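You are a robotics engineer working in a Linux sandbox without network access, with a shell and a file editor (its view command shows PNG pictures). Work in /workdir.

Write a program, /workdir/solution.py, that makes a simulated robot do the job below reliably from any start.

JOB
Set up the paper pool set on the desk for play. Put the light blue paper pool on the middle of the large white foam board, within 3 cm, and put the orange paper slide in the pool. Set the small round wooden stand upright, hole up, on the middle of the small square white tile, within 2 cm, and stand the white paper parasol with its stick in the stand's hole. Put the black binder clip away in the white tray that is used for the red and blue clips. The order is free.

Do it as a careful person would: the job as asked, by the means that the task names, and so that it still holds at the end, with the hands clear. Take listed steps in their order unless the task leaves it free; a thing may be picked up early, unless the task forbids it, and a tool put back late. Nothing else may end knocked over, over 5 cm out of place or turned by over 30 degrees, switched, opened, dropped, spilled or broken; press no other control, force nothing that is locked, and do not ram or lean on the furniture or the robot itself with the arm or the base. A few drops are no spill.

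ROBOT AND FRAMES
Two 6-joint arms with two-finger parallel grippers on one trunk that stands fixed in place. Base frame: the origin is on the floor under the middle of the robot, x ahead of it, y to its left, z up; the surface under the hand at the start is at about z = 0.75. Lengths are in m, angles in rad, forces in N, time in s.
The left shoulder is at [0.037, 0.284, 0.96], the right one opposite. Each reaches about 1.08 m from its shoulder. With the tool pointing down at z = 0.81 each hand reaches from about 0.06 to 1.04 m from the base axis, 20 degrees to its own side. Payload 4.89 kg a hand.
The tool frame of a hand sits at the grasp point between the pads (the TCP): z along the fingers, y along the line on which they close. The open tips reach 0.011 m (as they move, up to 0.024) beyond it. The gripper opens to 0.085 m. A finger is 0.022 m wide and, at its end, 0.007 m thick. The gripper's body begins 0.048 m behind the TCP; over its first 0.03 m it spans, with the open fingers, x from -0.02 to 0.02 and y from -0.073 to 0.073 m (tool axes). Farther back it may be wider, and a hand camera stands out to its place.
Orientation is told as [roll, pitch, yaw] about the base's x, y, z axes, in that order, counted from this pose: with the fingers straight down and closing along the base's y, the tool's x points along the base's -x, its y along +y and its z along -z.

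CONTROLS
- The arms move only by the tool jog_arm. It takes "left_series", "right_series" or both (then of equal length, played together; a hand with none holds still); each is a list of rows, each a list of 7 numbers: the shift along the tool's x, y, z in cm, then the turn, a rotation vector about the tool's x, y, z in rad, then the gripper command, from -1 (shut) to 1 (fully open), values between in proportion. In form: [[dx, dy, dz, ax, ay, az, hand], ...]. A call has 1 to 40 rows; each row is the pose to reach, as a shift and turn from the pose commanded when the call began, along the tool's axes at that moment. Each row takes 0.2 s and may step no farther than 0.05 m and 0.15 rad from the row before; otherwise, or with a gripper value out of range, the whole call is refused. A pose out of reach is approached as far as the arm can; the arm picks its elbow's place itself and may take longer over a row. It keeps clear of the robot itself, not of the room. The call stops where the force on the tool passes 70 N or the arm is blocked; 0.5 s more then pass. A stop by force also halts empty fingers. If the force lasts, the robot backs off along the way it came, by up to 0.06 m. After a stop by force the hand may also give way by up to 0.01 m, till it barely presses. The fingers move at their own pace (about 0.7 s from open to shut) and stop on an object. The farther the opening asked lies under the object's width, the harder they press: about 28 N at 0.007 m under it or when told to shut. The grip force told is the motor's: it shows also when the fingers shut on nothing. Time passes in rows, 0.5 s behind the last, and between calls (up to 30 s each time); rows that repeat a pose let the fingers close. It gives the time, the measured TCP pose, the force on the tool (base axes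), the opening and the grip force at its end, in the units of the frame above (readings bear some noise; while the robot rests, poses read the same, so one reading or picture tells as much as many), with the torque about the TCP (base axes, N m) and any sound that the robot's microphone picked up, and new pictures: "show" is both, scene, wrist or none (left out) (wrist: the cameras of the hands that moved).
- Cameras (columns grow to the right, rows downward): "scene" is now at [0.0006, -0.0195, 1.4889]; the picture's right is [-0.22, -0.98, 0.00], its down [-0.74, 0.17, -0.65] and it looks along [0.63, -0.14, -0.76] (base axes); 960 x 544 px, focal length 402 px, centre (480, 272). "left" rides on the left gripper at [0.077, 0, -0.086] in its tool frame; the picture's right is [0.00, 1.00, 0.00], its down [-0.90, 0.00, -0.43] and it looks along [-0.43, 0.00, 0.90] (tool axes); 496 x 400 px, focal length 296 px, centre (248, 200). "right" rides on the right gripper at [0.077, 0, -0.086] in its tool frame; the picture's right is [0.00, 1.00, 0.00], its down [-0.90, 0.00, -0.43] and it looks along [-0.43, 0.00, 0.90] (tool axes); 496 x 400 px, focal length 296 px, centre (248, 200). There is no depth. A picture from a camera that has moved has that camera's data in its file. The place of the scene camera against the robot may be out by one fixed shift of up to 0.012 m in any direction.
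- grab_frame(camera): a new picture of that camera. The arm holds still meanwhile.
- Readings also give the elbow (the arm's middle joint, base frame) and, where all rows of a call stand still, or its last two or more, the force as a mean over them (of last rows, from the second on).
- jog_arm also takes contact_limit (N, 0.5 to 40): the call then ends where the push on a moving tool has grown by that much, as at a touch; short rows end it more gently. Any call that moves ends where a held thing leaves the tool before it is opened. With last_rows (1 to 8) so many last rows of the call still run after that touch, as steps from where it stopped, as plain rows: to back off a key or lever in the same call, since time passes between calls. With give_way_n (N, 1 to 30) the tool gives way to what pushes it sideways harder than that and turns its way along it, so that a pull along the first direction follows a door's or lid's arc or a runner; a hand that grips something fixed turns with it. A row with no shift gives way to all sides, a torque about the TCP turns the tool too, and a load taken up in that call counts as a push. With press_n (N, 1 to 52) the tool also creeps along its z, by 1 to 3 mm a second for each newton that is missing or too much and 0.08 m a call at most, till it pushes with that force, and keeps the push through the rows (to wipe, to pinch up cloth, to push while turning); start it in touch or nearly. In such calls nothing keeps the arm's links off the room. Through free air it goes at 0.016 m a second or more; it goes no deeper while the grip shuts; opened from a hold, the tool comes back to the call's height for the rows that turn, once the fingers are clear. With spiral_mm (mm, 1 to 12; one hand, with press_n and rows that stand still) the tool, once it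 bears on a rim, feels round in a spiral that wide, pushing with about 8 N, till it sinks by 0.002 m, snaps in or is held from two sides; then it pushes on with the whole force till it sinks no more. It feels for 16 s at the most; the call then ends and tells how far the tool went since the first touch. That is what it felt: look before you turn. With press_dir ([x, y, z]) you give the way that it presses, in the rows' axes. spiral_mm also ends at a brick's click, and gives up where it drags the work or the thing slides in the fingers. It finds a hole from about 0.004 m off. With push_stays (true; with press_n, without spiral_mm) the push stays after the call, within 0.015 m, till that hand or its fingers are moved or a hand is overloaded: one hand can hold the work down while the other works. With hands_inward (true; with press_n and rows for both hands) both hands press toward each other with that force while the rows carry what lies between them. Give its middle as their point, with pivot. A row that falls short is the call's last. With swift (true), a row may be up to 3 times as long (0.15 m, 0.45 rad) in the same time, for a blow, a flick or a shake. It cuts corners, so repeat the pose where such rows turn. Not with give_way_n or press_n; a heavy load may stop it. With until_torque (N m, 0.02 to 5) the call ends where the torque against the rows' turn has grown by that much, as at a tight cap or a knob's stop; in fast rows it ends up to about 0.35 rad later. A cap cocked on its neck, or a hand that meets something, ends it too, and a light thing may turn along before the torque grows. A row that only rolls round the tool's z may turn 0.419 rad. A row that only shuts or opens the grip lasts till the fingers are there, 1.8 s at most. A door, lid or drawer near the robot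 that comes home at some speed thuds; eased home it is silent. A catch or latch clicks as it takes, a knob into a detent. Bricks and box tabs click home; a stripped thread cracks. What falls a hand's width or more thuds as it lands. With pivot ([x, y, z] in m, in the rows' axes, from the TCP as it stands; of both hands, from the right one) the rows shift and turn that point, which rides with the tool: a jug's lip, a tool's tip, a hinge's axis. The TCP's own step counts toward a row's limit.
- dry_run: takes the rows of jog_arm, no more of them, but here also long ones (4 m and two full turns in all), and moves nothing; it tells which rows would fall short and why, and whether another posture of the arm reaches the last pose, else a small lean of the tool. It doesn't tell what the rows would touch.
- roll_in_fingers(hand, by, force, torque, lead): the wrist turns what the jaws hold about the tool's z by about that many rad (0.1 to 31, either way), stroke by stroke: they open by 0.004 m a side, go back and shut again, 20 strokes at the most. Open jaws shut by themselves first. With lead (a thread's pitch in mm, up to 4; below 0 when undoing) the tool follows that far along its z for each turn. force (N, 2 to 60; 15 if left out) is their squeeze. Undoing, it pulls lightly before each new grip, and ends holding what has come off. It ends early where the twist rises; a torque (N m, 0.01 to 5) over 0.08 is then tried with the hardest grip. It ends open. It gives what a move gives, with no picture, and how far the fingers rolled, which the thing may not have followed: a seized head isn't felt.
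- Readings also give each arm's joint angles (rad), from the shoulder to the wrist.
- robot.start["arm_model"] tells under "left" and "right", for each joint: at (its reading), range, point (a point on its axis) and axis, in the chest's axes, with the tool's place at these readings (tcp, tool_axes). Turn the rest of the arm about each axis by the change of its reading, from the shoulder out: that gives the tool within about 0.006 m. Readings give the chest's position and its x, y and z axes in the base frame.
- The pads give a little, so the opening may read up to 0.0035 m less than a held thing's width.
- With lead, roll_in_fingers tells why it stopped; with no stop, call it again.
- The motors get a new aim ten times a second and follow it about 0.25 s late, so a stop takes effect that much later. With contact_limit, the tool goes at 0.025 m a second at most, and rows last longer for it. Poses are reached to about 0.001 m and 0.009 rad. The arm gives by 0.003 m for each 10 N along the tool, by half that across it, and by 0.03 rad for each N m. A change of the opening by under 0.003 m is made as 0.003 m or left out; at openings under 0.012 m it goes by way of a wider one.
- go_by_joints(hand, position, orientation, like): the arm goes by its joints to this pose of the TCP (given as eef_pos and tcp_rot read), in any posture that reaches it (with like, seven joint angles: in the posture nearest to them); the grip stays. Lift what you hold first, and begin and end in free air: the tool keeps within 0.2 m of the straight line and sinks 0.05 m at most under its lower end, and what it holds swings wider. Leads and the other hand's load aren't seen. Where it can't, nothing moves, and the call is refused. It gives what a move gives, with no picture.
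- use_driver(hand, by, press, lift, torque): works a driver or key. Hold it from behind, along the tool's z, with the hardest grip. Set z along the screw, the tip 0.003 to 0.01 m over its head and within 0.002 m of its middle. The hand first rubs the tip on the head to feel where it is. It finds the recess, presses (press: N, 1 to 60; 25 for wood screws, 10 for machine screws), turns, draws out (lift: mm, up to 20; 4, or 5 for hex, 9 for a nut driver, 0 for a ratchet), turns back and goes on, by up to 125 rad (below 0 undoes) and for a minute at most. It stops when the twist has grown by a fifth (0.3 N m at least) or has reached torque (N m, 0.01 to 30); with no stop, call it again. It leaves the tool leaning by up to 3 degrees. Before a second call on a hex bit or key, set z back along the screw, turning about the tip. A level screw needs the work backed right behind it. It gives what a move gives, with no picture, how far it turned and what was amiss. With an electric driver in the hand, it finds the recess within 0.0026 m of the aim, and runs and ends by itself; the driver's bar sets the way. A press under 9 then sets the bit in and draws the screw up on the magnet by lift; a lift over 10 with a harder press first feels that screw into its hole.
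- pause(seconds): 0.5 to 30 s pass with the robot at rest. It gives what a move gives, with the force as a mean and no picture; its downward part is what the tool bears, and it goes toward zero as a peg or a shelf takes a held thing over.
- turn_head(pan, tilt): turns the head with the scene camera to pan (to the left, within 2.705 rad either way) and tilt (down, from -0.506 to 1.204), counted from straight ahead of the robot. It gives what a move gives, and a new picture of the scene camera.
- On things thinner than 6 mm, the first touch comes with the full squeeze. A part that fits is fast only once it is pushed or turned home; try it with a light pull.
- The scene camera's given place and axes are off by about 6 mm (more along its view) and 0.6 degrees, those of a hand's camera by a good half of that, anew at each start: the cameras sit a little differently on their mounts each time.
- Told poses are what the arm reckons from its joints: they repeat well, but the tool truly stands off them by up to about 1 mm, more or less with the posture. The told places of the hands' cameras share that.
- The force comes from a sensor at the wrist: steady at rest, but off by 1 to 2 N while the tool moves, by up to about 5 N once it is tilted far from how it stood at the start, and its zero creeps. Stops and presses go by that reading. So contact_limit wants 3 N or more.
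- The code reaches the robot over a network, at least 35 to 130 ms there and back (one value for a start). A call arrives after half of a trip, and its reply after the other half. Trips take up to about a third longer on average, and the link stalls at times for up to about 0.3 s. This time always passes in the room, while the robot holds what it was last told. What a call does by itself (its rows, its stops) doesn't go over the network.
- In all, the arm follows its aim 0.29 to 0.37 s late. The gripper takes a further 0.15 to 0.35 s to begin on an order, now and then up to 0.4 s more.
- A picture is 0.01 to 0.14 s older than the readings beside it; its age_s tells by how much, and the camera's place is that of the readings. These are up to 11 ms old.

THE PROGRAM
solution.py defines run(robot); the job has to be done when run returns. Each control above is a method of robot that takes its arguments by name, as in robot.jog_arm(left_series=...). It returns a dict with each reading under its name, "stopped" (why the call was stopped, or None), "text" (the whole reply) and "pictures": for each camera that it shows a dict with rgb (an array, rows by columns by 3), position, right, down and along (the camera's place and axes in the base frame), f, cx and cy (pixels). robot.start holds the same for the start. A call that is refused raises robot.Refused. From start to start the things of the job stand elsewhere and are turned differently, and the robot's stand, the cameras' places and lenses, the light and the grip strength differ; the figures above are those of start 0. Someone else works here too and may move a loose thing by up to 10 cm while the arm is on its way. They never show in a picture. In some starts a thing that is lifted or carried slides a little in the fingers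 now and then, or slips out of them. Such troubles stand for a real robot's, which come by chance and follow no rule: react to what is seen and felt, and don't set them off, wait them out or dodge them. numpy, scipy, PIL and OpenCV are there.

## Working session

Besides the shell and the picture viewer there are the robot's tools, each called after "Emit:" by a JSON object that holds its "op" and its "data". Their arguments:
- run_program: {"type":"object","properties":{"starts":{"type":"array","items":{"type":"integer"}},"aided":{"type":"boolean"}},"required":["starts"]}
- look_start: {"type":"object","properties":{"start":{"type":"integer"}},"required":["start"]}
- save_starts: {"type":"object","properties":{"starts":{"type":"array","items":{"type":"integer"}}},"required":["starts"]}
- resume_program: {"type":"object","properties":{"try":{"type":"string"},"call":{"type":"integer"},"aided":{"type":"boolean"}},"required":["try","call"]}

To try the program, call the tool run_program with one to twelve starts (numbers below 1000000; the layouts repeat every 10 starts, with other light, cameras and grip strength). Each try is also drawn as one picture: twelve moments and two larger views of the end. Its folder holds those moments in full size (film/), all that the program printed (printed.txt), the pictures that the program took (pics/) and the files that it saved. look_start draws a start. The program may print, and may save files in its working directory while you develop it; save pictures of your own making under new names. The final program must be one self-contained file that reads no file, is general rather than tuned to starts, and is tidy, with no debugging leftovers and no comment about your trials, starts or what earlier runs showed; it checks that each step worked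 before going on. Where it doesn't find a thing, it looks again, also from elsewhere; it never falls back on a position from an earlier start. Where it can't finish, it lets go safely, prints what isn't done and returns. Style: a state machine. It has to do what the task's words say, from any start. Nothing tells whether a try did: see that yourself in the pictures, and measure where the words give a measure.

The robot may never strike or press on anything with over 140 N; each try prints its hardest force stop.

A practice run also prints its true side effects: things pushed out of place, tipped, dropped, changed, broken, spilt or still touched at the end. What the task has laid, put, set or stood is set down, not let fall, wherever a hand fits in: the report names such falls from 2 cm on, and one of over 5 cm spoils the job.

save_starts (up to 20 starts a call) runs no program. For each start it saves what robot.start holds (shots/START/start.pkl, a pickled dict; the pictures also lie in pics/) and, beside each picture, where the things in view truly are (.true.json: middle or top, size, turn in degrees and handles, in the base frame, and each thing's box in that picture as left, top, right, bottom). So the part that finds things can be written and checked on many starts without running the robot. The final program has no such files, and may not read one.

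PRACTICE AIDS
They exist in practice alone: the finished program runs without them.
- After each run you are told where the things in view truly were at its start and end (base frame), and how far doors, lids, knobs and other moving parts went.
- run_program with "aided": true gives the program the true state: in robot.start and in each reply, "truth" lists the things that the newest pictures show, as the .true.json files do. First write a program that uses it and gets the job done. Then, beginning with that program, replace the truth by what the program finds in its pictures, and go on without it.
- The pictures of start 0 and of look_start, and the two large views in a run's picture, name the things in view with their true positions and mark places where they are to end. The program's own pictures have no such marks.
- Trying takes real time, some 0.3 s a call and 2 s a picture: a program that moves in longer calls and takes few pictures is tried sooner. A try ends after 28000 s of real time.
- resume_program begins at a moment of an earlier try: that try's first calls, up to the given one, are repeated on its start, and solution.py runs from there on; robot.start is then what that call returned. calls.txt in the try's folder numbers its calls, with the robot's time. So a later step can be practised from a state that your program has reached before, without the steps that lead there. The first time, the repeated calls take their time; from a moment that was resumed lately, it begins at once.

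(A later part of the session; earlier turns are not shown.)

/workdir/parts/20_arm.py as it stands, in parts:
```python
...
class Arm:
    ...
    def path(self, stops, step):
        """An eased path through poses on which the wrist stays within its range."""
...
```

Emit:
{"op": "run_program", "data": {"starts": [4110,4121,4132,4143,4154,4165,4176,4187,4198,4209], "aided": false}}

```text
start 4110: the program ran to its end; ended at 317 s after 159 calls; force stops 0; side effects: none; picture: runs/014_start4110/film.png
truly, at the start (base frame, m): binder clip middle [0.661, 0.042, 0.758], turned 125.0 degrees; clip tray middle [0.477, -0.334, 0.761], turned -154.0 degrees; paper pool middle [0.817, 0.244, 0.767], turned 122.0 degrees; foam base board top [0.53, 0.15, 0.755], turned -90.0 degrees; paper slide middle [0.756, 0.063, 0.761], its own corners [[0.7, 0.108, 0.758], [0.685, 0.073, 0.758], [0.794, 0.032, 0.75], [0.805, 0.057, 0.75]], 75% lying open; wooden parasol stand middle [0.711, -0.094, 0.763], turned 110.0 degrees; drip tile middle [0.759, -0.267, 0.753], turned -70.0 degrees; paper parasol middle [0.862, -0.126, 0.774], turned -75.0 degrees; parasol stand hole top [0.711, -0.094, 0.754], turned 110.0 degrees; paper swim ring middle [0.685, -0.315, 0.75], its own corners [[0.674, -0.304, 0.75], [0.674, -0.326, 0.75], [0.696, -0.326, 0.75], [0.696, -0.304, 0.75]], 100% lying open; red binder clip upper wire middle [0.521, -0.314, 0.77], turned to -0.0 degrees (shut 0.0, open 160.0); red binder clip jaw middle [0.528, -0.308, 0.762], turned to -0.0 degrees (shut 0.0, open 38.0); binder clip middle [0.526, -0.309, 0.762], turned -140.0 degrees; paper swim ring middle [0.68, -0.385, 0.75], its own corners [[0.669, -0.374, 0.75], [0.669,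 -0.396, 0.75], [0.691, -0.396, 0.75], [0.691, -0.375, 0.75]], 100% lying open; paper swim ring middle [0.793, -0.102, 0.75], its own corners [[0.782, -0.091, 0.75], [0.782, -0.113, 0.75], [0.804, -0.113, 0.75], [0.804, -0.091, 0.75]], 100% lying open; foam base board middle [0.53, 0.15, 0.752], turned -90.0 degrees
truly, at the end (base frame, m): binder clip middle [0.492, -0.327, 0.762], turned -154.0 degrees; clip tray middle [0.477, -0.334, 0.761], turned -154.0 degrees; paper pool middle [0.535, 0.152, 0.772], turned 90.0 degrees; foam base board top [0.53, 0.15, 0.755], turned -90.0 degrees; paper slide middle [0.552, 0.146, 0.767], its own corners [[0.573, 0.214, 0.764], [0.534, 0.215, 0.764], [0.537, 0.099, 0.756], [0.565, 0.099, 0.756]], 73% lying open; wooden parasol stand middle [0.757, -0.266, 0.769], turned 110.0 degrees; drip tile middle [0.759, -0.267, 0.753], turned -70.0 degrees; paper parasol middle [0.755, -0.259, 0.816], turned -37.0 degrees; parasol stand hole top [0.757, -0.266, 0.76], turned 110.0 degrees; blue binder clip jaw middle [0.457, -0.346, 0.762], turned to -0.0 degrees (shut 0.0, open 38.0); binder clip middle [0.455, -0.346, 0.762], turned -175.0 degrees; black binder clip jaw middle [0.493, -0.326, 0.762], turned to -0.0 degrees (shut 0.0, open 38.0); craft paper sheet middle [0.765, 0.655, 0.75], its own corners [[0.658, 0.725, 0.751], [0.663, 0.577, 0.75], [0.873, 0.585, 0.75], [0.867, 0.732, 0.75]], 100% lying open; binder clip middle [0.526, -0.309, 0.762], turned -140.0 degrees; red binder clip jaw middle [0.528, -0.308, 0.762], turned to -0.0 degrees (shut 0.0, open 38.0); paper swim ring middle [0.68, -0.385, 0.75], its own corners [[0.669, -0.374, 0.75], [0.669, -0.396, 0.75], [0.691, -0.396, 0.75], [0.691, -0.375, 0.75]], 100%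 lying open
truly, parts that move: red binder clip upper wire turns from 0 (shut) to 160 (open) degrees: -0 at the start, -0 to -0 on the way, -0 at the end; red binder clip jaw turns from 0 (shut) to 38 (open) degrees: -0 at the start, -0 to -0 on the way, -0 at the end; blue binder clip jaw turns from 0 (shut) to 38 (open) degrees: -0 at the start, -0 to -0 on the way, -0 at the end; blue binder clip upper wire turns from 0 (shut) to 160 (open) degrees: -0 at the start, -0 to -0 on the way, -0 at the end; red binder clip lower wire turns from 0 (shut) to 160 (open) degrees: -0 at the start, -0 to -0 on the way, -0 at the end; hot glue rod slides from 0 (shut) to 45 (open) mm: 0 at the start, 0 to 0 on the way, 0 at the end; black binder clip jaw turns from 0 (shut) to 38 (open) degrees: -0 at the start, -0 to -0 on the way, -0 at the end; black binder clip upper wire turns from 0 (shut) to 160 (open) degrees: -0 at the start, -0 to -0 on the way, -0 at the end
PICK: the pool is no longer where it was seen
done: put the pool on the middle of the board
done: put the slide in the pool
done: put the black clip in the tray
done: set the stand upright on the middle of the tile
done: stand the parasol in the stand's hole

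start 4121: the program ran to its end; ended at 334 s after 164 calls; force stops 0; side effects: none; picture: runs/014_start4121/film.png
truly, at the start (base frame, m): binder clip middle [0.751, 0.109, 0.758], turned -130.0 degrees; clip tray middle [0.417, -0.365, 0.761], turned 91.0 degrees; paper pool middle [0.911, 0.144, 0.767], turned -6.0 degrees; foam base board top [0.53, 0.05, 0.755], turned -90.0 degrees; paper slide middle [0.756, -0.037, 0.761], its own corners [[0.7, 0.008, 0.758], [0.685, -0.027, 0.758], [0.794, -0.068, 0.75], [0.805, -0.043, 0.75]], 75% lying open; wooden parasol stand middle [0.73, -0.306, 0.763], turned -106.0 degrees; drip tile middle [0.666, -0.174, 0.753], turned 39.0 degrees; paper parasol middle [0.862, -0.226, 0.774], turned -75.0 degrees; parasol stand hole top [0.73, -0.306, 0.754], turned -106.0 degrees; paper swim ring middle [0.685, -0.415, 0.75], its own corners [[0.674, -0.404, 0.75], [0.674, -0.426, 0.75], [0.696, -0.426, 0.75], [0.696, -0.404, 0.75]], 100% lying open; foam base board middle [0.53, 0.05, 0.752], turned -90.0 degrees; paper swim ring middle [0.68, -0.485, 0.75], its own corners [[0.669, -0.474, 0.75], [0.669, -0.496, 0.75], [0.691, -0.496, 0.75], [0.691, -0.474, 0.75]], 100% lying open; paper swim ring middle [0.793, -0.202, 0.75], its own corners [[0.782, -0.191, 0.75], [0.782, -0.213, 0.75], [0.804, -0.213, 0.75], [0.804, -0.191, 0.75]], 100% lying open; paper air bed middle [0.796, -0.198, 0.75], its own corners [[0.78, -0.193, 0.75], [0.786, -0.212, 0.75], [0.816, -0.201, 0.75], [0.81, -0.183, 0.75]], 100% lying open; black binder clip jaw middle [0.752, 0.111, 0.758], turned to -0.0 degrees (shut 0.0, open 38.0); blue binder clip jaw middle [0.414, -0.342, 0.762], turned to -0.0 degrees (shut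 0.0, open 38.0)
truly, at the end (base frame, m): binder clip middle [0.419, -0.385, 0.762], turned 91.0 degrees; clip tray middle [0.417, -0.365, 0.761], turned 91.0 degrees; paper pool middle [0.527, 0.048, 0.772], turned -90.0 degrees; foam base board top [0.53, 0.05, 0.755], turned -90.0 degrees; paper slide middle [0.509, 0.044, 0.767], its own corners [[0.527, 0.114, 0.764], [0.488, 0.113, 0.764], [0.496, -0.003, 0.756], [0.524, -0.002, 0.756]], 69% lying open; wooden parasol stand middle [0.664, -0.176, 0.769], turned -107.0 degrees; drip tile middle [0.666, -0.174, 0.753], turned 39.0 degrees; paper parasol middle [0.665, -0.168, 0.817], turned -37.0 degrees; parasol stand hole top [0.664, -0.176, 0.76], turned -107.0 degrees; red binder clip jaw middle [0.42, -0.422, 0.762], turned to -0.0 degrees (shut 0.0, open 38.0); red binder clip upper wire middle [0.417, -0.414, 0.77], turned to -0.0 degrees (shut 0.0, open 160.0); binder clip middle [0.419, -0.42, 0.762], turned 105.0 degrees; red binder clip lower wire middle [0.416, -0.408, 0.755], turned to -0.0 degrees (shut 0.0, open 160.0); black binder clip jaw middle [0.419, -0.388, 0.763], turned to -0.0 degrees (shut 0.0, open 38.0); black binder clip upper wire middle [0.42, -0.379, 0.771], turned to -0.0 degrees (shut 0.0, open 160.0); paper swim ring middle [0.68, -0.485, 0.75], its own corners [[0.669, -0.474, 0.75], [0.669, -0.496, 0.75], [0.691, -0.496, 0.75], [0.691, -0.474, 0.75]], 100% lying open
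truly, parts that move: black binder clip jaw turns from 0 (shut) to 38 (open) degrees: -0 at the start, -0 to -0 on the way, -0 at the end; blue binder clip jaw turns from 0 (shut) to 38 (open) degrees: -0 at the start, -0 to -0 on the way, -0 at the end; red binder clip jaw turns from 0 (shut) to 38 (open) degrees: -0 at the start, -0 to -0 on the way, -0 at the end; blue binder clip upper wire turns from 0 (shut) to 160 (open) degrees: -0 at the start, -0 to -0 on the way, -0 at the end; blue binder clip lower wire turns from 0 (shut) to 160 (open) degrees: -0 at the start, -0 to -0 on the way, -0 at the end; black binder clip upper wire turns from 0 (shut) to 160 (open) degrees: -0 at the start, -0 to -0 on the way, -0 at the end; black binder clip lower wire turns from 0 (shut) to 160 (open) degrees: -0 at the start, -0 to 0.1 on the way, -0 at the end; desk lamp switch turns from -12 (shut) to 12 (open) degrees: 12 at the start, 12 to 12 on the way, 12 at the end
PICK: the pool is no longer where it was seen
done: put the pool on the middle of the board
done: put the slide in the pool
done: put the black clip in the tray
done: set the stand upright on the middle of the tile
done: stand the parasol in the stand's hole

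start 4132: the program ran to its end; ended at 325 s after 151 calls; force stops 0; side effects: none; picture: runs/014_start4132/film.png
truly, at the start (base frame, m): binder clip middle [0.681, 0.189, 0.758], turned -104.0 degrees; clip tray middle [0.539, -0.328, 0.761], turned -3.0 degrees; paper pool middle [0.91, 0.256, 0.767], turned 33.0 degrees; foam base board top [0.53, 0.15, 0.755], turned -90.0 degrees; paper slide middle [0.756, 0.063, 0.761], its own corners [[0.7, 0.108, 0.758], [0.685, 0.073, 0.758], [0.794, 0.032, 0.75], [0.805, 0.057, 0.75]], 75% lying open; wooden parasol stand middle [0.733, -0.017, 0.763], turned -70.0 degrees; drip tile middle [0.438, -0.103, 0.753], turned -35.0 degrees; paper parasol middle [0.862, -0.126, 0.774], turned -75.0 degrees; parasol stand hole top [0.733, -0.017, 0.754], turned -70.0 degrees; red binder clip upper wire middle [0.49, -0.325, 0.77], turned to -0.0 degrees (shut 0.0, open 160.0); blue binder clip upper wire middle [0.57, -0.331, 0.77], turned to -0.0 degrees (shut 0.0, open 160.0); blue binder clip jaw middle [0.562, -0.327, 0.762], turned to -0.0 degrees (shut 0.0, open 38.0); black binder clip upper wire middle [0.679, 0.183, 0.766], turned to -0.0 degrees (shut 0.0, open 160.0); red binder clip jaw middle [0.482, -0.326, 0.762], turned to -0.0 degrees (shut 0.0, open 38.0); binder clip middle [0.564, -0.328, 0.762], turned -24.0 degrees; binder clip middle [0.484, -0.326, 0.762], turned 11.0 degrees
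truly, at the end (base frame, m): binder clip middle [0.536, -0.328, 0.762], turned 163.0 degrees; clip tray middle [0.539, -0.328, 0.761], turned -3.0 degrees; paper pool middle [0.535, 0.153, 0.772], turned 90.0 degrees; foam base board top [0.53, 0.15, 0.755], turned -90.0 degrees; paper slide middle [0.517, 0.147, 0.767], its own corners [[0.535, 0.216, 0.764], [0.496, 0.215, 0.764], [0.504, 0.1, 0.756], [0.532, 0.1, 0.756]], 76% lying open; wooden parasol stand middle [0.438, -0.102, 0.769], turned -69.0 degrees; drip tile middle [0.438, -0.103, 0.753], turned -35.0 degrees; paper parasol middle [0.437, -0.101, 0.817], turned -17.0 degrees; parasol stand hole top [0.438, -0.102, 0.76], turned -69.0 degrees; red binder clip upper wire middle [0.49, -0.325, 0.77], turned to -0.0 degrees (shut 0.0, open 160.0); red binder clip jaw middle [0.482, -0.326, 0.762], turned to -0.0 degrees (shut 0.0, open 38.0); binder clip middle [0.484, -0.326, 0.762], turned 11.0 degrees; black binder clip jaw middle [0.539, -0.328, 0.762], turned to -0.0 degrees (shut 0.0, open 38.0); blue binder clip upper wire middle [0.57, -0.331, 0.77], turned to -0.0 degrees (shut 0.0, open 160.0); craft paper sheet middle [0.765, 0.655, 0.75], its own corners [[0.658, 0.725, 0.751], [0.663, 0.577, 0.75], [0.873, 0.585, 0.75], [0.867, 0.732, 0.75]], 100% lying open; black binder clip lower wire middle [0.525, -0.324, 0.755], turned to -0.0 degrees (shut 0.0, open 160.0)
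truly, parts that move: red binder clip upper wire turns from 0 (shut) to 160 (open) degrees: -0 at the start, -0 to -0 on the way, -0 at the end; blue binder clip upper wire turns from 0 (shut) to 160 (open) degrees: -0 at the start, -0 to -0 on the way, -0 at the end; blue binder clip jaw turns from 0 (shut) to 38 (open) degrees: -0 at the start, -0 to -0 on the way, -0 at the end; black binder clip upper wire turns from 0 (shut) to 160 (open) degrees: -0 at the start, -0 to -0 on the way, -0 at the end; red binder clip jaw turns from 0 (shut) to 38 (open) degrees: -0 at the start, -0 to -0 on the way, -0 at the end; red binder clip lower wire turns from 0 (shut) to 160 (open) degrees: -0 at the start, -0 to -0 on the way, -0 at the end; hot glue rod slides from 0 (shut) to 45 (open) mm: 0 at the start, 0 to 0 on the way, 0 at the end; black binder clip jaw turns from 0 (shut) to 38 (open) degrees: -0 at the start, -0 to -0 on the way, -0 at the end
done: put the pool on the middle of the board
done: put the slide in the pool
done: put the black clip in the tray
done: set the stand upright on the middle of the tile
done: stand the parasol in the stand's hole

start 4143: the program ran to its end; ended at 336 s after 165 calls; force stops 0; side effects: none; picture: runs/014_start4143/film.png
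truly, at the start (base frame, m): clip tray middle [0.492, -0.45, 0.761], turned 82.0 degrees; paper pool middle [0.92, 0.213, 0.767], turned 168.0 degrees; foam base board top [0.53, 0.1, 0.755], turned -90.0 degrees; paper slide middle [0.756, 0.013, 0.761], its own corners [[0.7, 0.058, 0.758], [0.685, 0.023, 0.758], [0.794, -0.018, 0.75], [0.805, 0.007, 0.75]], 75% lying open; wooden parasol stand middle [0.722, -0.273, 0.763], turned 113.0 degrees; drip tile middle [0.676, -0.1, 0.753], turned 104.0 degrees; paper parasol middle [0.862, -0.176, 0.774], turned -75.0 degrees; parasol stand hole top [0.722, -0.273, 0.754], turned 113.0 degrees; paper swim ring middle [0.685, -0.365, 0.75], its own corners [[0.674, -0.354, 0.75], [0.674, -0.376, 0.75], [0.696, -0.376, 0.75], [0.696, -0.354, 0.75]], 100% lying open; paper swim ring middle [0.68, -0.435, 0.75], its own corners [[0.669, -0.424, 0.75], [0.669, -0.446, 0.75], [0.691, -0.446, 0.75], [0.691, -0.425, 0.75]], 100% lying open; blue binder clip jaw middle [0.493, -0.427, 0.762], turned to -0.0 degrees (shut 0.0, open 38.0); binder clip middle [0.494, -0.425, 0.762], turned 61.0 degrees; black binder clip upper wire middle [0.678, 0.118, 0.766], turned to -0.0 degrees (shut 0.0, open 160.0); black binder clip jaw middle [0.67, 0.12, 0.758], turned to -0.0 degrees (shut 0.0, open 38.0); foam base board middle [0.53, 0.1, 0.752], turned -90.0 degrees; paper swim ring middle [0.793, -0.152, 0.75], its own corners [[0.782, -0.141, 0.75], [0.782, -0.163, 0.75], [0.804, -0.163, 0.75], [0.804, -0.141, 0.75]], 100% lying open
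truly, at the end (base frame, m): binder clip middle [0.49, -0.46, 0.762], turned 96.0 degrees; clip tray middle [0.492, -0.45, 0.761], turned 82.0 degrees; paper pool middle [0.532, 0.101, 0.772], turned 90.0 degrees; foam base board top [0.53, 0.1, 0.755], turned -90.0 degrees; paper slide middle [0.515, 0.094, 0.767], its own corners [[0.533, 0.163, 0.764], [0.495, 0.162, 0.764], [0.502, 0.047, 0.756], [0.53, 0.047, 0.756]], 74% lying open; wooden parasol stand middle [0.674, -0.101, 0.769], turned 108.0 degrees; drip tile middle [0.676, -0.1, 0.753], turned 104.0 degrees; paper parasol middle [0.667, -0.105, 0.816], turned -28.0 degrees; parasol stand hole top [0.674, -0.101, 0.76], turned 108.0 degrees; red binder clip upper wire middle [0.484, -0.498, 0.77], turned to -0.0 degrees (shut 0.0, open 160.0); red binder clip jaw middle [0.485, -0.507, 0.762], turned to -0.0 degrees (shut 0.0, open 38.0); binder clip middle [0.485, -0.505, 0.762], turned 96.0 degrees; red binder clip lower wire middle [0.484, -0.493, 0.755], turned to -0.0 degrees (shut 0.0, open 160.0); black binder clip upper wire middle [0.489, -0.454, 0.77], turned to -0.0 degrees (shut 0.0, open 160.0); black binder clip jaw middle [0.49, -0.462, 0.762], turned to -0.0 degrees (shut 0.0, open 38.0); black binder clip lower wire middle [0.488, -0.449, 0.755], turned to -0.0 degrees (shut 0.0, open 160.0)
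truly, parts that move: blue binder clip jaw turns from 0 (shut) to 38 (open) degrees: -0 at the start, -0 to -0 on the way, -0 at the end; black binder clip upper wire turns from 0 (shut) to 160 (open) degrees: -0 at the start, -0 to -0 on the way, -0 at the end; black binder clip jaw turns from 0 (shut) to 38 (open) degrees: -0 at the start, -0 to -0 on the way, -0 at the end; blue binder clip upper wire turns from 0 (shut) to 160 (open) degrees: -0 at the start, -0 to -0 on the way, -0 at the end; blue binder clip lower wire turns from 0 (shut) to 160 (open) degrees: -0 at the start, -0 to -0 on the way, -0 at the end; red binder clip upper wire turns from 0 (shut) to 160 (open) degrees: -0 at the start, -0 to -0 on the way, -0 at the end; red binder clip lower wire turns from 0 (shut) to 160 (open) degrees: -0 at the start, -0 to -0 on the way, -0 at the end; black binder clip lower wire turns from 0 (shut) to 160 (open) degrees: -0 at the start, -0 to 0.1 on the way, -0 at the end
PICK: the fingers met something on the way to the pool
done: put the pool on the middle of the board
done: put the slide in the pool
done: put the black clip in the tray
done: set the stand upright on the middle of the tile
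done: stand the parasol in the stand's hole

start 4154: the program ran to its end; ended at 430 s after 210 calls; force stops 0; side effects: none; picture: runs/014_start4154/film.png
truly, at the start (base frame, m): binder clip middle [0.879, 0.051, 0.758], turned -147.0 degrees; clip tray middle [0.538, -0.283, 0.761], turned -22.0 degrees; paper pool middle [0.802, 0.209, 0.767], turned -23.0 degrees; foam base board top [0.58, 0.1, 0.755], turned -90.0 degrees; paper slide middle [0.806, 0.013, 0.761], its own corners [[0.75, 0.058, 0.758], [0.735, 0.023, 0.758], [0.844, -0.018, 0.75], [0.855, 0.007, 0.75]], 75% lying open; wooden parasol stand middle [0.734, -0.057, 0.763], turned 96.0 degrees; drip tile middle [0.495, -0.089, 0.753], turned -86.0 degrees; paper parasol middle [0.912, -0.176, 0.774], turned -75.0 degrees; parasol stand hole top [0.734, -0.057, 0.754], turned 96.0 degrees; blue binder clip upper wire middle [0.567, -0.295, 0.77], turned to -0.0 degrees (shut 0.0, open 160.0); foam base board middle [0.58, 0.1, 0.752], turned -90.0 degrees; blue binder clip jaw middle [0.56, -0.29, 0.762], turned to -0.0 degrees (shut 0.0, open 38.0); binder clip middle [0.562, -0.291, 0.762], turned -43.0 degrees; blue binder clip lower wire middle [0.571, -0.299, 0.755], turned to -0.0 degrees (shut 0.0, open 160.0); paper swim ring middle [0.735, -0.365, 0.75], its own corners [[0.724, -0.354, 0.75], [0.724, -0.376, 0.75], [0.746, -0.376, 0.75], [0.746, -0.354, 0.75]], 100% lying open; red binder clip jaw middle [0.484, -0.263, 0.762], turned to -0.0 degrees (shut 0.0, open 38.0)
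truly, at the end (base frame, m): binder clip middle [0.521, -0.277, 0.762], turned -7.0 degrees; clip tray middle [0.538, -0.283, 0.761], turned -22.0 degrees; paper pool middle [0.577, 0.1, 0.772], turned -91.0 degrees; foam base board top [0.582, 0.1, 0.755], turned -90.0 degrees; paper slide middle [0.593, 0.096, 0.767], its own corners [[0.613, 0.164, 0.764], [0.575, 0.165, 0.764], [0.578, 0.049, 0.756], [0.606, 0.048, 0.756]], 68% lying open; wooden parasol stand middle [0.494, -0.089, 0.769], turned 96.0 degrees; drip tile middle [0.495, -0.089, 0.753], turned -86.0 degrees; paper parasol middle [0.49, -0.082, 0.816], turned -26.0 degrees; parasol stand hole top [0.494, -0.089, 0.76], turned 96.0 degrees; paper swim ring middle [0.73, -0.435, 0.75], its own corners [[0.719, -0.424, 0.75], [0.719, -0.446, 0.75], [0.741, -0.446, 0.75], [0.741, -0.425, 0.75]], 100% lying open; blue binder clip upper wire middle [0.567, -0.295, 0.77], turned to -0.0 degrees (shut 0.0, open 160.0); black binder clip upper wire middle [0.527, -0.278, 0.771], turned to -0.0 degrees (shut 0.0, open 160.0); blue binder clip jaw middle [0.56, -0.29, 0.762], turned to -0.0 degrees (shut 0.0, open 38.0); binder clip middle [0.562, -0.291, 0.762], turned -43.0 degrees; black binder clip jaw middle [0.519, -0.277, 0.763], turned to -0.0 degrees (shut 0.0, open 38.0); red binder clip upper wire middle [0.493, -0.265, 0.77], turned to -0.0 degrees (shut 0.0, open 160.0)
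truly, parts that move: blue binder clip upper wire turns from 0 (shut) to 160 (open) degrees: -0 at the start, -0 to -0 on the way, -0 at the end; blue binder clip jaw turns from 0 (shut) to 38 (open) degrees: -0 at the start, -0 to -0 on the way, -0 at the end; blue binder clip lower wire turns from 0 (shut) to 160 (open) degrees: -0 at the start, -0 to -0 on the way, -0 at the end; red binder clip jaw turns from 0 (shut) to 38 (open) degrees: -0 at the start, -0 to -0 on the way, -0 at the end; red binder clip upper wire turns from 0 (shut) to 160 (open) degrees: -0 at the start, -0 to -0 on the way, -0 at the end; red binder clip lower wire turns from 0 (shut) to 160 (open) degrees: -0 at the start, -0 to -0 on the way, -0 at the end; black binder clip upper wire turns from 0 (shut) to 160 (open) degrees: -0 at the start, -0 to -0 on the way, -0 at the end; black binder clip lower wire turns from 0 (shut) to 160 (open) degrees: -0 at the start, -0 to 0.1 on the way, -0 at the end
PICK: the pool has shifted under the fingers
PICK: the pool has shifted under the fingers
PICK: the pool has shifted under the fingers
done: put the pool on the middle of the board
done: put the slide in the pool
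done: put the black clip in the tray
done: set the stand upright on the middle of the tile
done: stand the parasol in the stand's hole

start 4165: the program ran to its end; ended at 282 s after 146 calls; force stops 0; side effects: none; picture: runs/014_start4165/film.png
truly, at the start (base frame, m): binder clip middle [0.739, -0.117, 0.758], turned 40.0 degrees; clip tray middle [0.563, -0.227, 0.761], turned 88.0 degrees; paper pool middle [0.896, 0.136, 0.767], turned 82.0 degrees; foam base board top [0.58, 0.05, 0.755], turned -90.0 degrees; paper slide middle [0.806, -0.037, 0.761], its own corners [[0.75, 0.008, 0.758], [0.735, -0.027, 0.758], [0.844, -0.068, 0.75], [0.855, -0.043, 0.75]], 75% lying open; wooden parasol stand middle [0.79, -0.343, 0.763], turned -127.0 degrees; drip tile middle [0.773, -0.195, 0.753], turned 99.0 degrees; paper parasol middle [0.912, -0.226, 0.774], turned -75.0 degrees; parasol stand hole top [0.79, -0.343, 0.754], turned -127.0 degrees; red binder clip upper wire middle [0.56, -0.276, 0.77], turned to -0.0 degrees (shut 0.0, open 160.0); red binder clip jaw middle [0.562, -0.284, 0.762], turned to -0.0 degrees (shut 0.0, open 38.0); binder clip middle [0.562, -0.282, 0.762], turned 102.0 degrees; red binder clip lower wire middle [0.559, -0.27, 0.755], turned to -0.0 degrees (shut 0.0, open 160.0); foam base board middle [0.58, 0.05, 0.752], turned -90.0 degrees; blue binder clip upper wire middle [0.565, -0.196, 0.77], turned to -0.0 degrees (shut 0.0, open 160.0); blue binder clip jaw middle [0.562, -0.204, 0.762], turned to -0.0 degrees (shut 0.0, open 38.0)
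truly, at the end (base frame, m): binder clip middle [0.561, -0.233, 0.762], turned 116.0 degrees; clip tray middle [0.563, -0.227, 0.761], turned 88.0 degrees; paper pool middle [0.584, 0.053, 0.772], turned 90.0 degrees; foam base board top [0.58, 0.05, 0.755], turned -90.0 degrees; paper slide middle [0.567, 0.046, 0.767], its own corners [[0.584, 0.116, 0.764], [0.546, 0.115, 0.764], [0.554, -0.001, 0.756], [0.582, 0.0, 0.756]], 73% lying open; wooden parasol stand middle [0.771, -0.196, 0.769], turned -127.0 degrees; drip tile middle [0.773, -0.195, 0.753], turned 99.0 degrees; paper parasol middle [0.77, -0.196, 0.817], turned -26.0 degrees; parasol stand hole top [0.771, -0.196, 0.76], turned -127.0 degrees; paper swim ring middle [0.73, -0.485, 0.75], its own corners [[0.719, -0.474, 0.75], [0.719, -0.496, 0.75], [0.741, -0.496, 0.75], [0.741, -0.474, 0.75]], 100% lying open; paper swim ring middle [0.735, -0.415, 0.75], its own corners [[0.724, -0.404, 0.75], [0.724, -0.426, 0.75], [0.746, -0.426, 0.75], [0.746, -0.404, 0.75]], 100% lying open; red binder clip jaw middle [0.562, -0.284, 0.762], turned to -0.0 degrees (shut 0.0, open 38.0); craft paper sheet middle [0.815, 0.555, 0.75], its own corners [[0.708, 0.625, 0.751], [0.713, 0.477, 0.75], [0.923, 0.485, 0.75], [0.917, 0.633, 0.75]], 100% lying open; binder clip middle [0.562, -0.282, 0.762], turned 102.0 degrees
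truly, parts that move: red binder clip upper wire turns from 0 (shut) to 160 (open) degrees: -0 at the start, -0 to -0 on the way, -0 at the end; red binder clip jaw turns from 0 (shut) to 38 (open) degrees: -0 at the start, -0 to -0 on the way, -0 at the end; red binder clip lower wire turns from 0 (shut) to 160 (open) degrees: -0 at the start, -0 to -0 on the way, -0 at the end; blue binder clip upper wire turns from 0 (shut) to 160 (open) degrees: -0 at the start, -0 to -0 on the way, -0 at the end; blue binder clip jaw turns from 0 (shut) to 38 (open) degrees: -0 at the start, -0 to -0 on the way, -0 at the end; black binder clip upper wire turns from 0 (shut) to 160 (open) degrees: -0 at the start, -0 to -0 on the way, -0 at the end; black binder clip jaw turns from 0 (shut) to 38 (open) degrees: -0 at the start, -0 to -0 on the way, -0 at the end; black binder clip lower wire turns from 0 (shut) to 160 (open) degrees: -0 at the start, -0 to -0 on the way, -0 at the end
done: put the pool on the middle of the board
done: put the slide in the pool
done: put the black clip in the tray
done: set the stand upright on the middle of the tile
done: stand the parasol in the stand's hole

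start 4176: the program ran to its end; ended at 321 s after 164 calls; force stops 0; side effects: none; picture: runs/014_start4176/film.png
truly, at the start (base frame, m): binder clip middle [0.739, -0.17, 0.758], turned -176.0 degrees; clip tray middle [0.497, -0.348, 0.761], turned 174.0 degrees; paper pool middle [0.914, 0.212, 0.767], turned -43.0 degrees; foam base board top [0.53, 0.1, 0.755], turned -90.0 degrees; paper slide middle [0.756, 0.013, 0.761], its own corners [[0.7, 0.058, 0.758], [0.685, 0.023, 0.758], [0.794, -0.018, 0.75], [0.805, 0.007, 0.75]], 75% lying open; wooden parasol stand middle [0.74, -0.068, 0.763], turned 160.0 degrees; drip tile middle [0.671, -0.282, 0.753], turned 105.0 degrees; paper parasol middle [0.862, -0.176, 0.774], turned -75.0 degrees; parasol stand hole top [0.74, -0.068, 0.754], turned 160.0 degrees; foam base board middle [0.53, 0.1, 0.752], turned -90.0 degrees; red binder clip upper wire middle [0.545, -0.354, 0.77], turned to -0.0 degrees (shut 0.0, open 160.0); red binder clip jaw middle [0.554, -0.353, 0.762], turned to -0.0 degrees (shut 0.0, open 38.0); paper swim ring middle [0.685, -0.365, 0.75], its own corners [[0.674, -0.354, 0.75], [0.674, -0.376, 0.75], [0.696, -0.376, 0.75], [0.696, -0.354, 0.75]], 100% lying open; binder clip middle [0.552, -0.353, 0.762], turned -172.0 degrees; black binder clip upper wire middle [0.732, -0.171, 0.766], turned to -0.0 degrees (shut 0.0, open 160.0); red binder clip lower wire middle [0.54, -0.355, 0.755], turned to -0.0 degrees (shut 0.0, open 160.0)
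truly, at the end (base frame, m): binder clip middle [0.51, -0.349, 0.762], turned -172.0 degrees; clip tray middle [0.497, -0.348, 0.761], turned 174.0 degrees; paper pool middle [0.529, 0.099, 0.772], turned -91.0 degrees; foam base board top [0.531, 0.101, 0.755], turned -90.0 degrees; paper slide middle [0.513, 0.097, 0.767], its own corners [[0.531, 0.166, 0.764], [0.493, 0.165, 0.764], [0.499, 0.05, 0.756], [0.527, 0.05, 0.756]], 71% lying open; wooden parasol stand middle [0.67, -0.281, 0.769], turned 161.0 degrees; drip tile middle [0.671, -0.282, 0.753], turned 105.0 degrees; paper parasol middle [0.668, -0.273, 0.817], turned -46.0 degrees; parasol stand hole top [0.67, -0.281, 0.76], turned 161.0 degrees; black binder clip upper wire middle [0.503, -0.35, 0.77], turned to -0.0 degrees (shut 0.0, open 160.0); blue binder clip upper wire middle [0.466, -0.344, 0.77], turned to -0.0 degrees (shut 0.0, open 160.0); blue binder clip jaw middle [0.474, -0.348, 0.762], turned to -0.0 degrees (shut 0.0, open 38.0); red binder clip upper wire middle [0.545, -0.354, 0.77], turned to -0.0 degrees (shut 0.0, open 160.0); black binder clip jaw middle [0.512, -0.349, 0.762], turned to -0.0 degrees (shut 0.0, open 38.0); binder clip middle [0.472, -0.347, 0.762], turned 153.0 degrees; blue binder clip lower wire middle [0.461, -0.341, 0.755], turned to -0.0 degrees (shut 0.0, open 160.0)
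truly, parts that move: red binder clip upper wire turns from 0 (shut) to 160 (open) degrees: -0 at the start, -0 to -0 on the way, -0 at the end; red binder clip jaw turns from 0 (shut) to 38 (open) degrees: -0 at the start, -0 to -0 on the way, -0 at the end; black binder clip upper wire turns from 0 (shut) to 160 (open) degrees: -0 at the start, -0 to -0 on the way, -0 at the end; red binder clip lower wire turns from 0 (shut) to 160 (open) degrees: -0 at the start, -0 to -0 on the way, -0 at the end; black binder clip jaw turns from 0 (shut) to 38 (open) degrees: -0 at the start, -0 to -0 on the way, -0 at the end; blue binder clip jaw turns from 0 (shut) to 38 (open) degrees: -0 at the start, -0 to -0 on the way, -0 at the end; blue binder clip upper wire turns from 0 (shut) to 160 (open) degrees: -0 at the start, -0 to -0 on the way, -0 at the end; blue binder clip lower wire turns from 0 (shut) to 160 (open) degrees: -0 at the start, -0 to -0 on the way, -0 at the end
PICK: the pool has shifted under the fingers
done: put the pool on the middle of the board
done: put the slide in the pool
done: put the black clip in the tray
done: set the stand upright on the middle of the tile
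done: stand the parasol in the stand's hole

start 4187: the program ran to its end; ended at 301 s after 154 calls; force stops 0; side effects: none; picture: runs/014_start4187/film.png
truly, at the start (base frame, m): binder clip middle [0.781, -0.252, 0.758], turned -170.0 degrees; clip tray middle [0.558, -0.388, 0.761], turned 51.0 degrees; paper pool middle [0.846, 0.147, 0.767], turned -125.0 degrees; foam base board top [0.58, 0.05, 0.755], turned -90.0 degrees; paper slide middle [0.806, -0.037, 0.761], its own corners [[0.75, 0.008, 0.758], [0.735, -0.027, 0.758], [0.844, -0.068, 0.75], [0.855, -0.043, 0.75]], 75% lying open; wooden parasol stand middle [0.754, -0.333, 0.763], turned -161.0 degrees; drip tile middle [0.751, -0.121, 0.753], turned 166.0 degrees; paper parasol middle [0.912, -0.226, 0.774], turned -75.0 degrees; parasol stand hole top [0.754, -0.333, 0.754], turned -161.0 degrees; blue binder clip upper wire middle [0.578, -0.364, 0.77], turned to -0.0 degrees (shut 0.0, open 160.0); red binder clip upper wire middle [0.527, -0.425, 0.77], turned to -0.0 degrees (shut 0.0, open 160.0); blue binder clip jaw middle [0.571, -0.369, 0.762], turned to -0.0 degrees (shut 0.0, open 38.0); red binder clip jaw middle [0.523, -0.433, 0.762], turned to -0.0 degrees (shut 0.0, open 38.0); binder clip middle [0.524, -0.431, 0.762], turned 65.0 degrees; red binder clip lower wire middle [0.529, -0.42, 0.755], turned to -0.0 degrees (shut 0.0, open 160.0); foam base board middle [0.58, 0.05, 0.752], turned -90.0 degrees
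truly, at the end (base frame, m): binder clip middle [0.546, -0.401, 0.762], turned 65.0 degrees; clip tray middle [0.558, -0.388, 0.761], turned 51.0 degrees; paper pool middle [0.577, 0.049, 0.772], turned -92.0 degrees; foam base board top [0.581, 0.05, 0.755], turned -90.0 degrees; paper slide middle [0.56, 0.046, 0.767], its own corners [[0.58, 0.115, 0.764], [0.541, 0.115, 0.764], [0.545, -0.001, 0.756], [0.573, -0.001, 0.756]], 72% lying open; wooden parasol stand middle [0.75, -0.122, 0.769], turned -161.0 degrees; drip tile middle [0.751, -0.121, 0.753], turned 166.0 degrees; paper parasol middle [0.749, -0.129, 0.817], turned -26.0 degrees; parasol stand hole top [0.75, -0.122, 0.76], turned -161.0 degrees; red binder clip jaw middle [0.523, -0.433, 0.762], turned to -0.0 degrees (shut 0.0, open 38.0); red binder clip upper wire middle [0.527, -0.425, 0.77], turned to -0.0 degrees (shut 0.0, open 160.0); binder clip middle [0.524, -0.431, 0.762], turned 65.0 degrees; black binder clip jaw middle [0.545, -0.403, 0.762], turned to -0.0 degrees (shut 0.0, open 38.0); black binder clip upper wire middle [0.549, -0.395, 0.771], turned to -0.0 degrees (shut 0.0, open 160.0); blue binder clip jaw middle [0.571, -0.369, 0.762], turned to -0.0 degrees (shut 0.0, open 38.0); blue binder clip upper wire middle [0.578, -0.364, 0.77], turned to -0.0 degrees (shut 0.0, open 160.0)
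truly, parts that move: blue binder clip upper wire turns from 0 (shut) to 160 (open) degrees: -0 at the start, -0 to -0 on the way, -0 at the end; red binder clip upper wire turns from 0 (shut) to 160 (open) degrees: -0 at the start, -0 to -0 on the way, -0 at the end; blue binder clip jaw turns from 0 (shut) to 38 (open) degrees: -0 at the start, -0 to -0 on the way, -0 at the end; red binder clip jaw turns from 0 (shut) to 38 (open) degrees: -0 at the start, -0 to -0 on the way, -0 at the end; red binder clip lower wire turns from 0 (shut) to 160 (open) degrees: -0 at the start, -0 to -0 on the way, -0 at the end; black binder clip jaw turns from 0 (shut) to 38 (open) degrees: -0 at the start, -0 to -0 on the way, -0 at the end; blue binder clip lower wire turns from 0 (shut) to 160 (open) degrees: -0 at the start, -0 to -0 on the way, -0 at the end; black binder clip upper wire turns from 0 (shut) to 160 (open) degrees: -0 at the start, -0 to -0 on the way, -0 at the end
done: put the pool on the middle of the board
done: put the slide in the pool
done: put the black clip in the tray
done: set the stand upright on the middle of the tile
done: stand the parasol in the stand's hole

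start 4198: the program ran to its end; ended at 324 s after 147 calls; force stops 0; side effects: none; picture: runs/014_start4198/film.png
truly, at the start (base frame, m): clip tray middle [0.464, -0.14, 0.761], turned -76.0 degrees; paper pool middle [0.812, 0.278, 0.767], turned 92.0 degrees; foam base board top [0.53, 0.15, 0.755], turned -90.0 degrees; paper slide middle [0.756, 0.063, 0.761], its own corners [[0.7, 0.108, 0.758], [0.685, 0.073, 0.758], [0.794, 0.032, 0.75], [0.805, 0.057, 0.75]], 75% lying open; wooden parasol stand middle [0.651, -0.16, 0.763], turned 92.0 degrees; drip tile middle [0.594, -0.254, 0.753], turned -172.0 degrees; paper parasol middle [0.862, -0.126, 0.774], turned -75.0 degrees; parasol stand hole top [0.651, -0.16, 0.754], turned 92.0 degrees; foam base board middle [0.53, 0.15, 0.752], turned -90.0 degrees; blue binder clip upper wire middle [0.471, -0.171, 0.77], turned to -0.0 degrees (shut 0.0, open 160.0); blue binder clip jaw middle [0.472, -0.162, 0.762], turned to -0.0 degrees (shut 0.0, open 38.0); binder clip middle [0.472, -0.164, 0.762], turned -97.0 degrees; blue binder clip lower wire middle [0.47, -0.176, 0.755], turned to -0.0 degrees (shut 0.0, open 160.0); red binder clip upper wire middle [0.453, -0.093, 0.77], turned to -0.0 degrees (shut 0.0, open 160.0); craft paper sheet middle [0.762, 0.485, 0.75], its own corners [[0.661, 0.564, 0.75], [0.653, 0.416, 0.75], [0.863, 0.405, 0.75], [0.871, 0.553, 0.75]], 100% lying open; red binder clip jaw middle [0.449, -0.085, 0.762], turned to -0.0 degrees (shut 0.0, open 38.0)
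truly, at the end (base frame, m): clip tray middle [0.464, -0.14, 0.761], turned -76.0 degrees; paper pool middle [0.536, 0.152, 0.772], turned 91.0 degrees; foam base board top [0.53, 0.15, 0.755], turned -90.0 degrees; paper slide middle [0.553, 0.147, 0.767], its own corners [[0.573, 0.216, 0.764], [0.534, 0.216, 0.764], [0.538, 0.1, 0.756], [0.566, 0.1, 0.756]], 71% lying open; wooden parasol stand middle [0.596, -0.252, 0.769], turned 93.0 degrees; drip tile middle [0.594, -0.254, 0.753], turned -172.0 degrees; paper parasol middle [0.6, -0.257, 0.817], turned -47.0 degrees; parasol stand hole top [0.596, -0.252, 0.76], turned 93.0 degrees; craft paper sheet middle [0.765, 0.655, 0.75], its own corners [[0.658, 0.725, 0.751], [0.663, 0.577, 0.75], [0.873, 0.585, 0.75], [0.867, 0.732, 0.75]], 100% lying open; paper swim ring middle [0.68, -0.385, 0.75], its own corners [[0.669, -0.374, 0.75], [0.669, -0.396, 0.75], [0.691, -0.396, 0.75], [0.691, -0.375, 0.75]], 100% lying open; craft paper sheet middle [0.762, 0.485, 0.75], its own corners [[0.661, 0.564, 0.75], [0.653, 0.416, 0.75], [0.863, 0.405, 0.75], [0.871, 0.553, 0.75]], 100% lying open
truly, parts that move: blue binder clip upper wire turns from 0 (shut) to 160 (open) degrees: -0 at the start, -0 to -0 on the way, -0 at the end; blue binder clip jaw turns from 0 (shut) to 38 (open) degrees: -0 at the start, -0 to -0 on the way, -0 at the end; blue binder clip lower wire turns from 0 (shut) to 160 (open) degrees: -0 at the start, -0 to -0 on the way, -0 at the end; red binder clip upper wire turns from 0 (shut) to 160 (open) degrees: -0 at the start, -0 to -0 on the way, -0 at the end; red binder clip jaw turns from 0 (shut) to 38 (open) degrees: -0 at the start, -0 to -0 on the way, -0 at the end; red binder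 clip lower wire turns from 0 (shut) to 160 (open) degrees: -0 at the start, -0 to -0 on the way, -0 at the end; black binder clip upper wire turns from 0 (shut) to 160 (open) degrees: -0 at the start, -0 to -0 on the way, -0 at the end; black binder clip jaw turns from 0 (shut) to 38 (open) degrees: -0 at the start, -0 to -0 on the way, -0 at the end
done: put the pool on the middle of the board
done: put the slide in the pool
done: put the black clip in the tray
done: set the stand upright on the middle of the tile
done: stand the parasol in the stand's hole

start 4209: the program ran to its end; ended at 285 s after 142 calls; force stops 0; side effects: none; picture: runs/014_start4209/film.png
truly, at the start (base frame, m): binder clip middle [0.705, -0.159, 0.758], turned -16.0 degrees; clip tray middle [0.561, -0.379, 0.761], turned -92.0 degrees; paper pool middle [0.834, 0.179, 0.767], turned 141.0 degrees; foam base board top [0.58, 0.05, 0.755], turned -90.0 degrees; paper slide middle [0.806, -0.037, 0.761], its own corners [[0.75, 0.008, 0.758], [0.735, -0.027, 0.758], [0.844, -0.068, 0.75], [0.855, -0.043, 0.75]], 75% lying open; wooden parasol stand middle [0.755, -0.307, 0.763], turned 37.0 degrees; drip tile middle [0.65, -0.231, 0.753], turned -14.0 degrees; paper parasol middle [0.912, -0.226, 0.774], turned -75.0 degrees; parasol stand hole top [0.755, -0.307, 0.754], turned 37.0 degrees; foam base board middle [0.58, 0.05, 0.752], turned -90.0 degrees; red binder clip upper wire middle [0.563, -0.331, 0.77], turned to -0.0 degrees (shut 0.0, open 160.0); blue binder clip upper wire middle [0.559, -0.41, 0.77], turned to -0.0 degrees (shut 0.0, open 160.0); red binder clip jaw middle [0.561, -0.322, 0.762], turned to -0.0 degrees (shut 0.0,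 open 38.0); binder clip middle [0.562, -0.324, 0.762], turned -78.0 degrees; blue binder clip jaw middle [0.562, -0.402, 0.762], turned to -0.0 degrees (shut 0.0, open 38.0); red binder clip lower wire middle [0.564, -0.336, 0.755], turned to -0.0 degrees (shut 0.0, open 160.0)
truly, at the end (base frame, m): binder clip middle [0.56, -0.369, 0.762], turned -91.0 degrees; clip tray middle [0.561, -0.379, 0.761], turned -92.0 degrees; paper pool middle [0.583, 0.05, 0.772], turned 90.0 degrees; foam base board top [0.58, 0.05, 0.755], turned -90.0 degrees; paper slide middle [0.565, 0.043, 0.767], its own corners [[0.584, 0.112, 0.764], [0.545, 0.112, 0.764], [0.552, -0.004, 0.756], [0.58, -0.004, 0.756]], 77% lying open; wooden parasol stand middle [0.646, -0.232, 0.769], turned 37.0 degrees; drip tile middle [0.65, -0.231, 0.753], turned -14.0 degrees; paper parasol middle [0.646, -0.238, 0.817], turned -37.0 degrees; parasol stand hole top [0.646, -0.232, 0.76], turned 37.0 degrees; blue binder clip upper wire middle [0.558, -0.414, 0.77], turned to -0.0 degrees (shut 0.0, open 160.0); blue binder clip lower wire middle [0.556, -0.419, 0.755], turned to -0.0 degrees (shut 0.0, open 160.0); binder clip middle [0.56, -0.408, 0.762], turned -109.0 degrees; blue binder clip jaw middle [0.56, -0.406, 0.762], turned to -0.0 degrees (shut 0.0, open 38.0); black binder clip upper wire middle [0.56, -0.376, 0.77], turned to -0.0 degrees (shut 0.0, open 160.0); black binder clip jaw middle [0.56, -0.367, 0.762], turned to -0.0 degrees (shut 0.0, open 38.0); red binder clip upper wire middle [0.563, -0.331, 0.77], turned to -0.0 degrees (shut 0.0, open 160.0)
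truly, parts that move: red binder clip upper wire turns from 0 (shut) to 160 (open) degrees: -0 at the start, -0 to -0 on the way, -0 at the end; blue binder clip upper wire turns from 0 (shut) to 160 (open) degrees: -0 at the start, -0 to -0 on the way, -0 at the end; red binder clip jaw turns from 0 (shut) to 38 (open) degrees: -0 at the start, -0 to -0 on the way, -0 at the end; blue binder clip jaw turns from 0 (shut) to 38 (open) degrees: -0 at the start, -0 to -0 on the way, -0 at the end; red binder clip lower wire turns from 0 (shut) to 160 (open) degrees: -0 at the start, -0 to -0 on the way, -0 at the end; black binder clip upper wire turns from 0 (shut) to 160 (open) degrees: -0 at the start, -0 to -0 on the way, -0 at the end; black binder clip jaw turns from 0 (shut) to 38 (open) degrees: -0 at the start, -0 to -0 on the way, -0 at the end; black binder clip lower wire turns from 0 (shut) to 160 (open) degrees: -0 at the start, -0 to -0 on the way, -0 at the end
done: put the pool on the middle of the board
done: put the slide in the pool
done: put the black clip in the tray
done: set the stand upright on the middle of the tile
done: stand the parasol in the stand's hole
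```

Emit:
{"op": "save_starts", "data": {"starts": [4110,4121,4132,4143,4154,4165,4176,4187,4198,4209]}}

```text
shots/4110: start.pkl, pics/000_scene.true.json, pics/000_right.true.json, pics/000_left.true.json
shots/4121: start.pkl, pics/000_scene.true.json, pics/000_right.true.json, pics/000_left.true.json
shots/4132: start.pkl, pics/000_scene.true.json, pics/000_right.true.json, pics/000_left.true.json
shots/4143: start.pkl, pics/000_scene.true.json, pics/000_right.true.json, pics/000_left.true.json
shots/4154: start.pkl, pics/000_scene.true.json, pics/000_right.true.json, pics/000_left.true.json
shots/4165: start.pkl, pics/000_scene.true.json, pics/000_right.true.json, pics/000_left.true.json
shots/4176: start.pkl, pics/000_scene.true.json, pics/000_right.true.json, pics/000_left.true.json
shots/4187: start.pkl, pics/000_scene.true.json, pics/000_right.true.json, pics/000_left.true.json
shots/4198: start.pkl, pics/000_scene.true.json, pics/000_right.true.json, pics/000_left.true.json
shots/4209: start.pkl, pics/000_scene.true.json, pics/000_right.true.json, pics/000_left.true.json
```

```bash
cd /workdir && cat > dev/strip.py <<'EOF'
import sys,glob,os
from PIL import Image, ImageDraw
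cols=int(sys.argv[1]); sc=float(sys.argv[2]); ims=[]
for a in sys.argv[3:]:
    r,lo,hi=a.split(':')
    for f in sorted(glob.glob(f'runs/*{r}/pics/*.png')):
        n=int(os.path.basename(f).split('_')[0])
        if int(lo)<=n<=int(hi):
            im=Image.open(f).convert('RGB').resize((int(496*sc),int(400*sc)),Image.LANCZOS); ImageDraw.Draw(im).text((4,4),r+' '+os.path.basename(f)[:-4],fill=(255,255,0)); ims.append(im)
w,h=ims[0].size
out=Image.new('RGB',(w*cols,h*((len(ims)+cols-1)//cols)))
for i,im in enumerate(ims): out.paste(im,(w*(i%cols),h*(i//cols)))
out.save('view/a.png')
EOF
python dev/strip.py 6 0.62 4154:16:52 4143:16:40 4176:16:30
```

```text
(no output)
```

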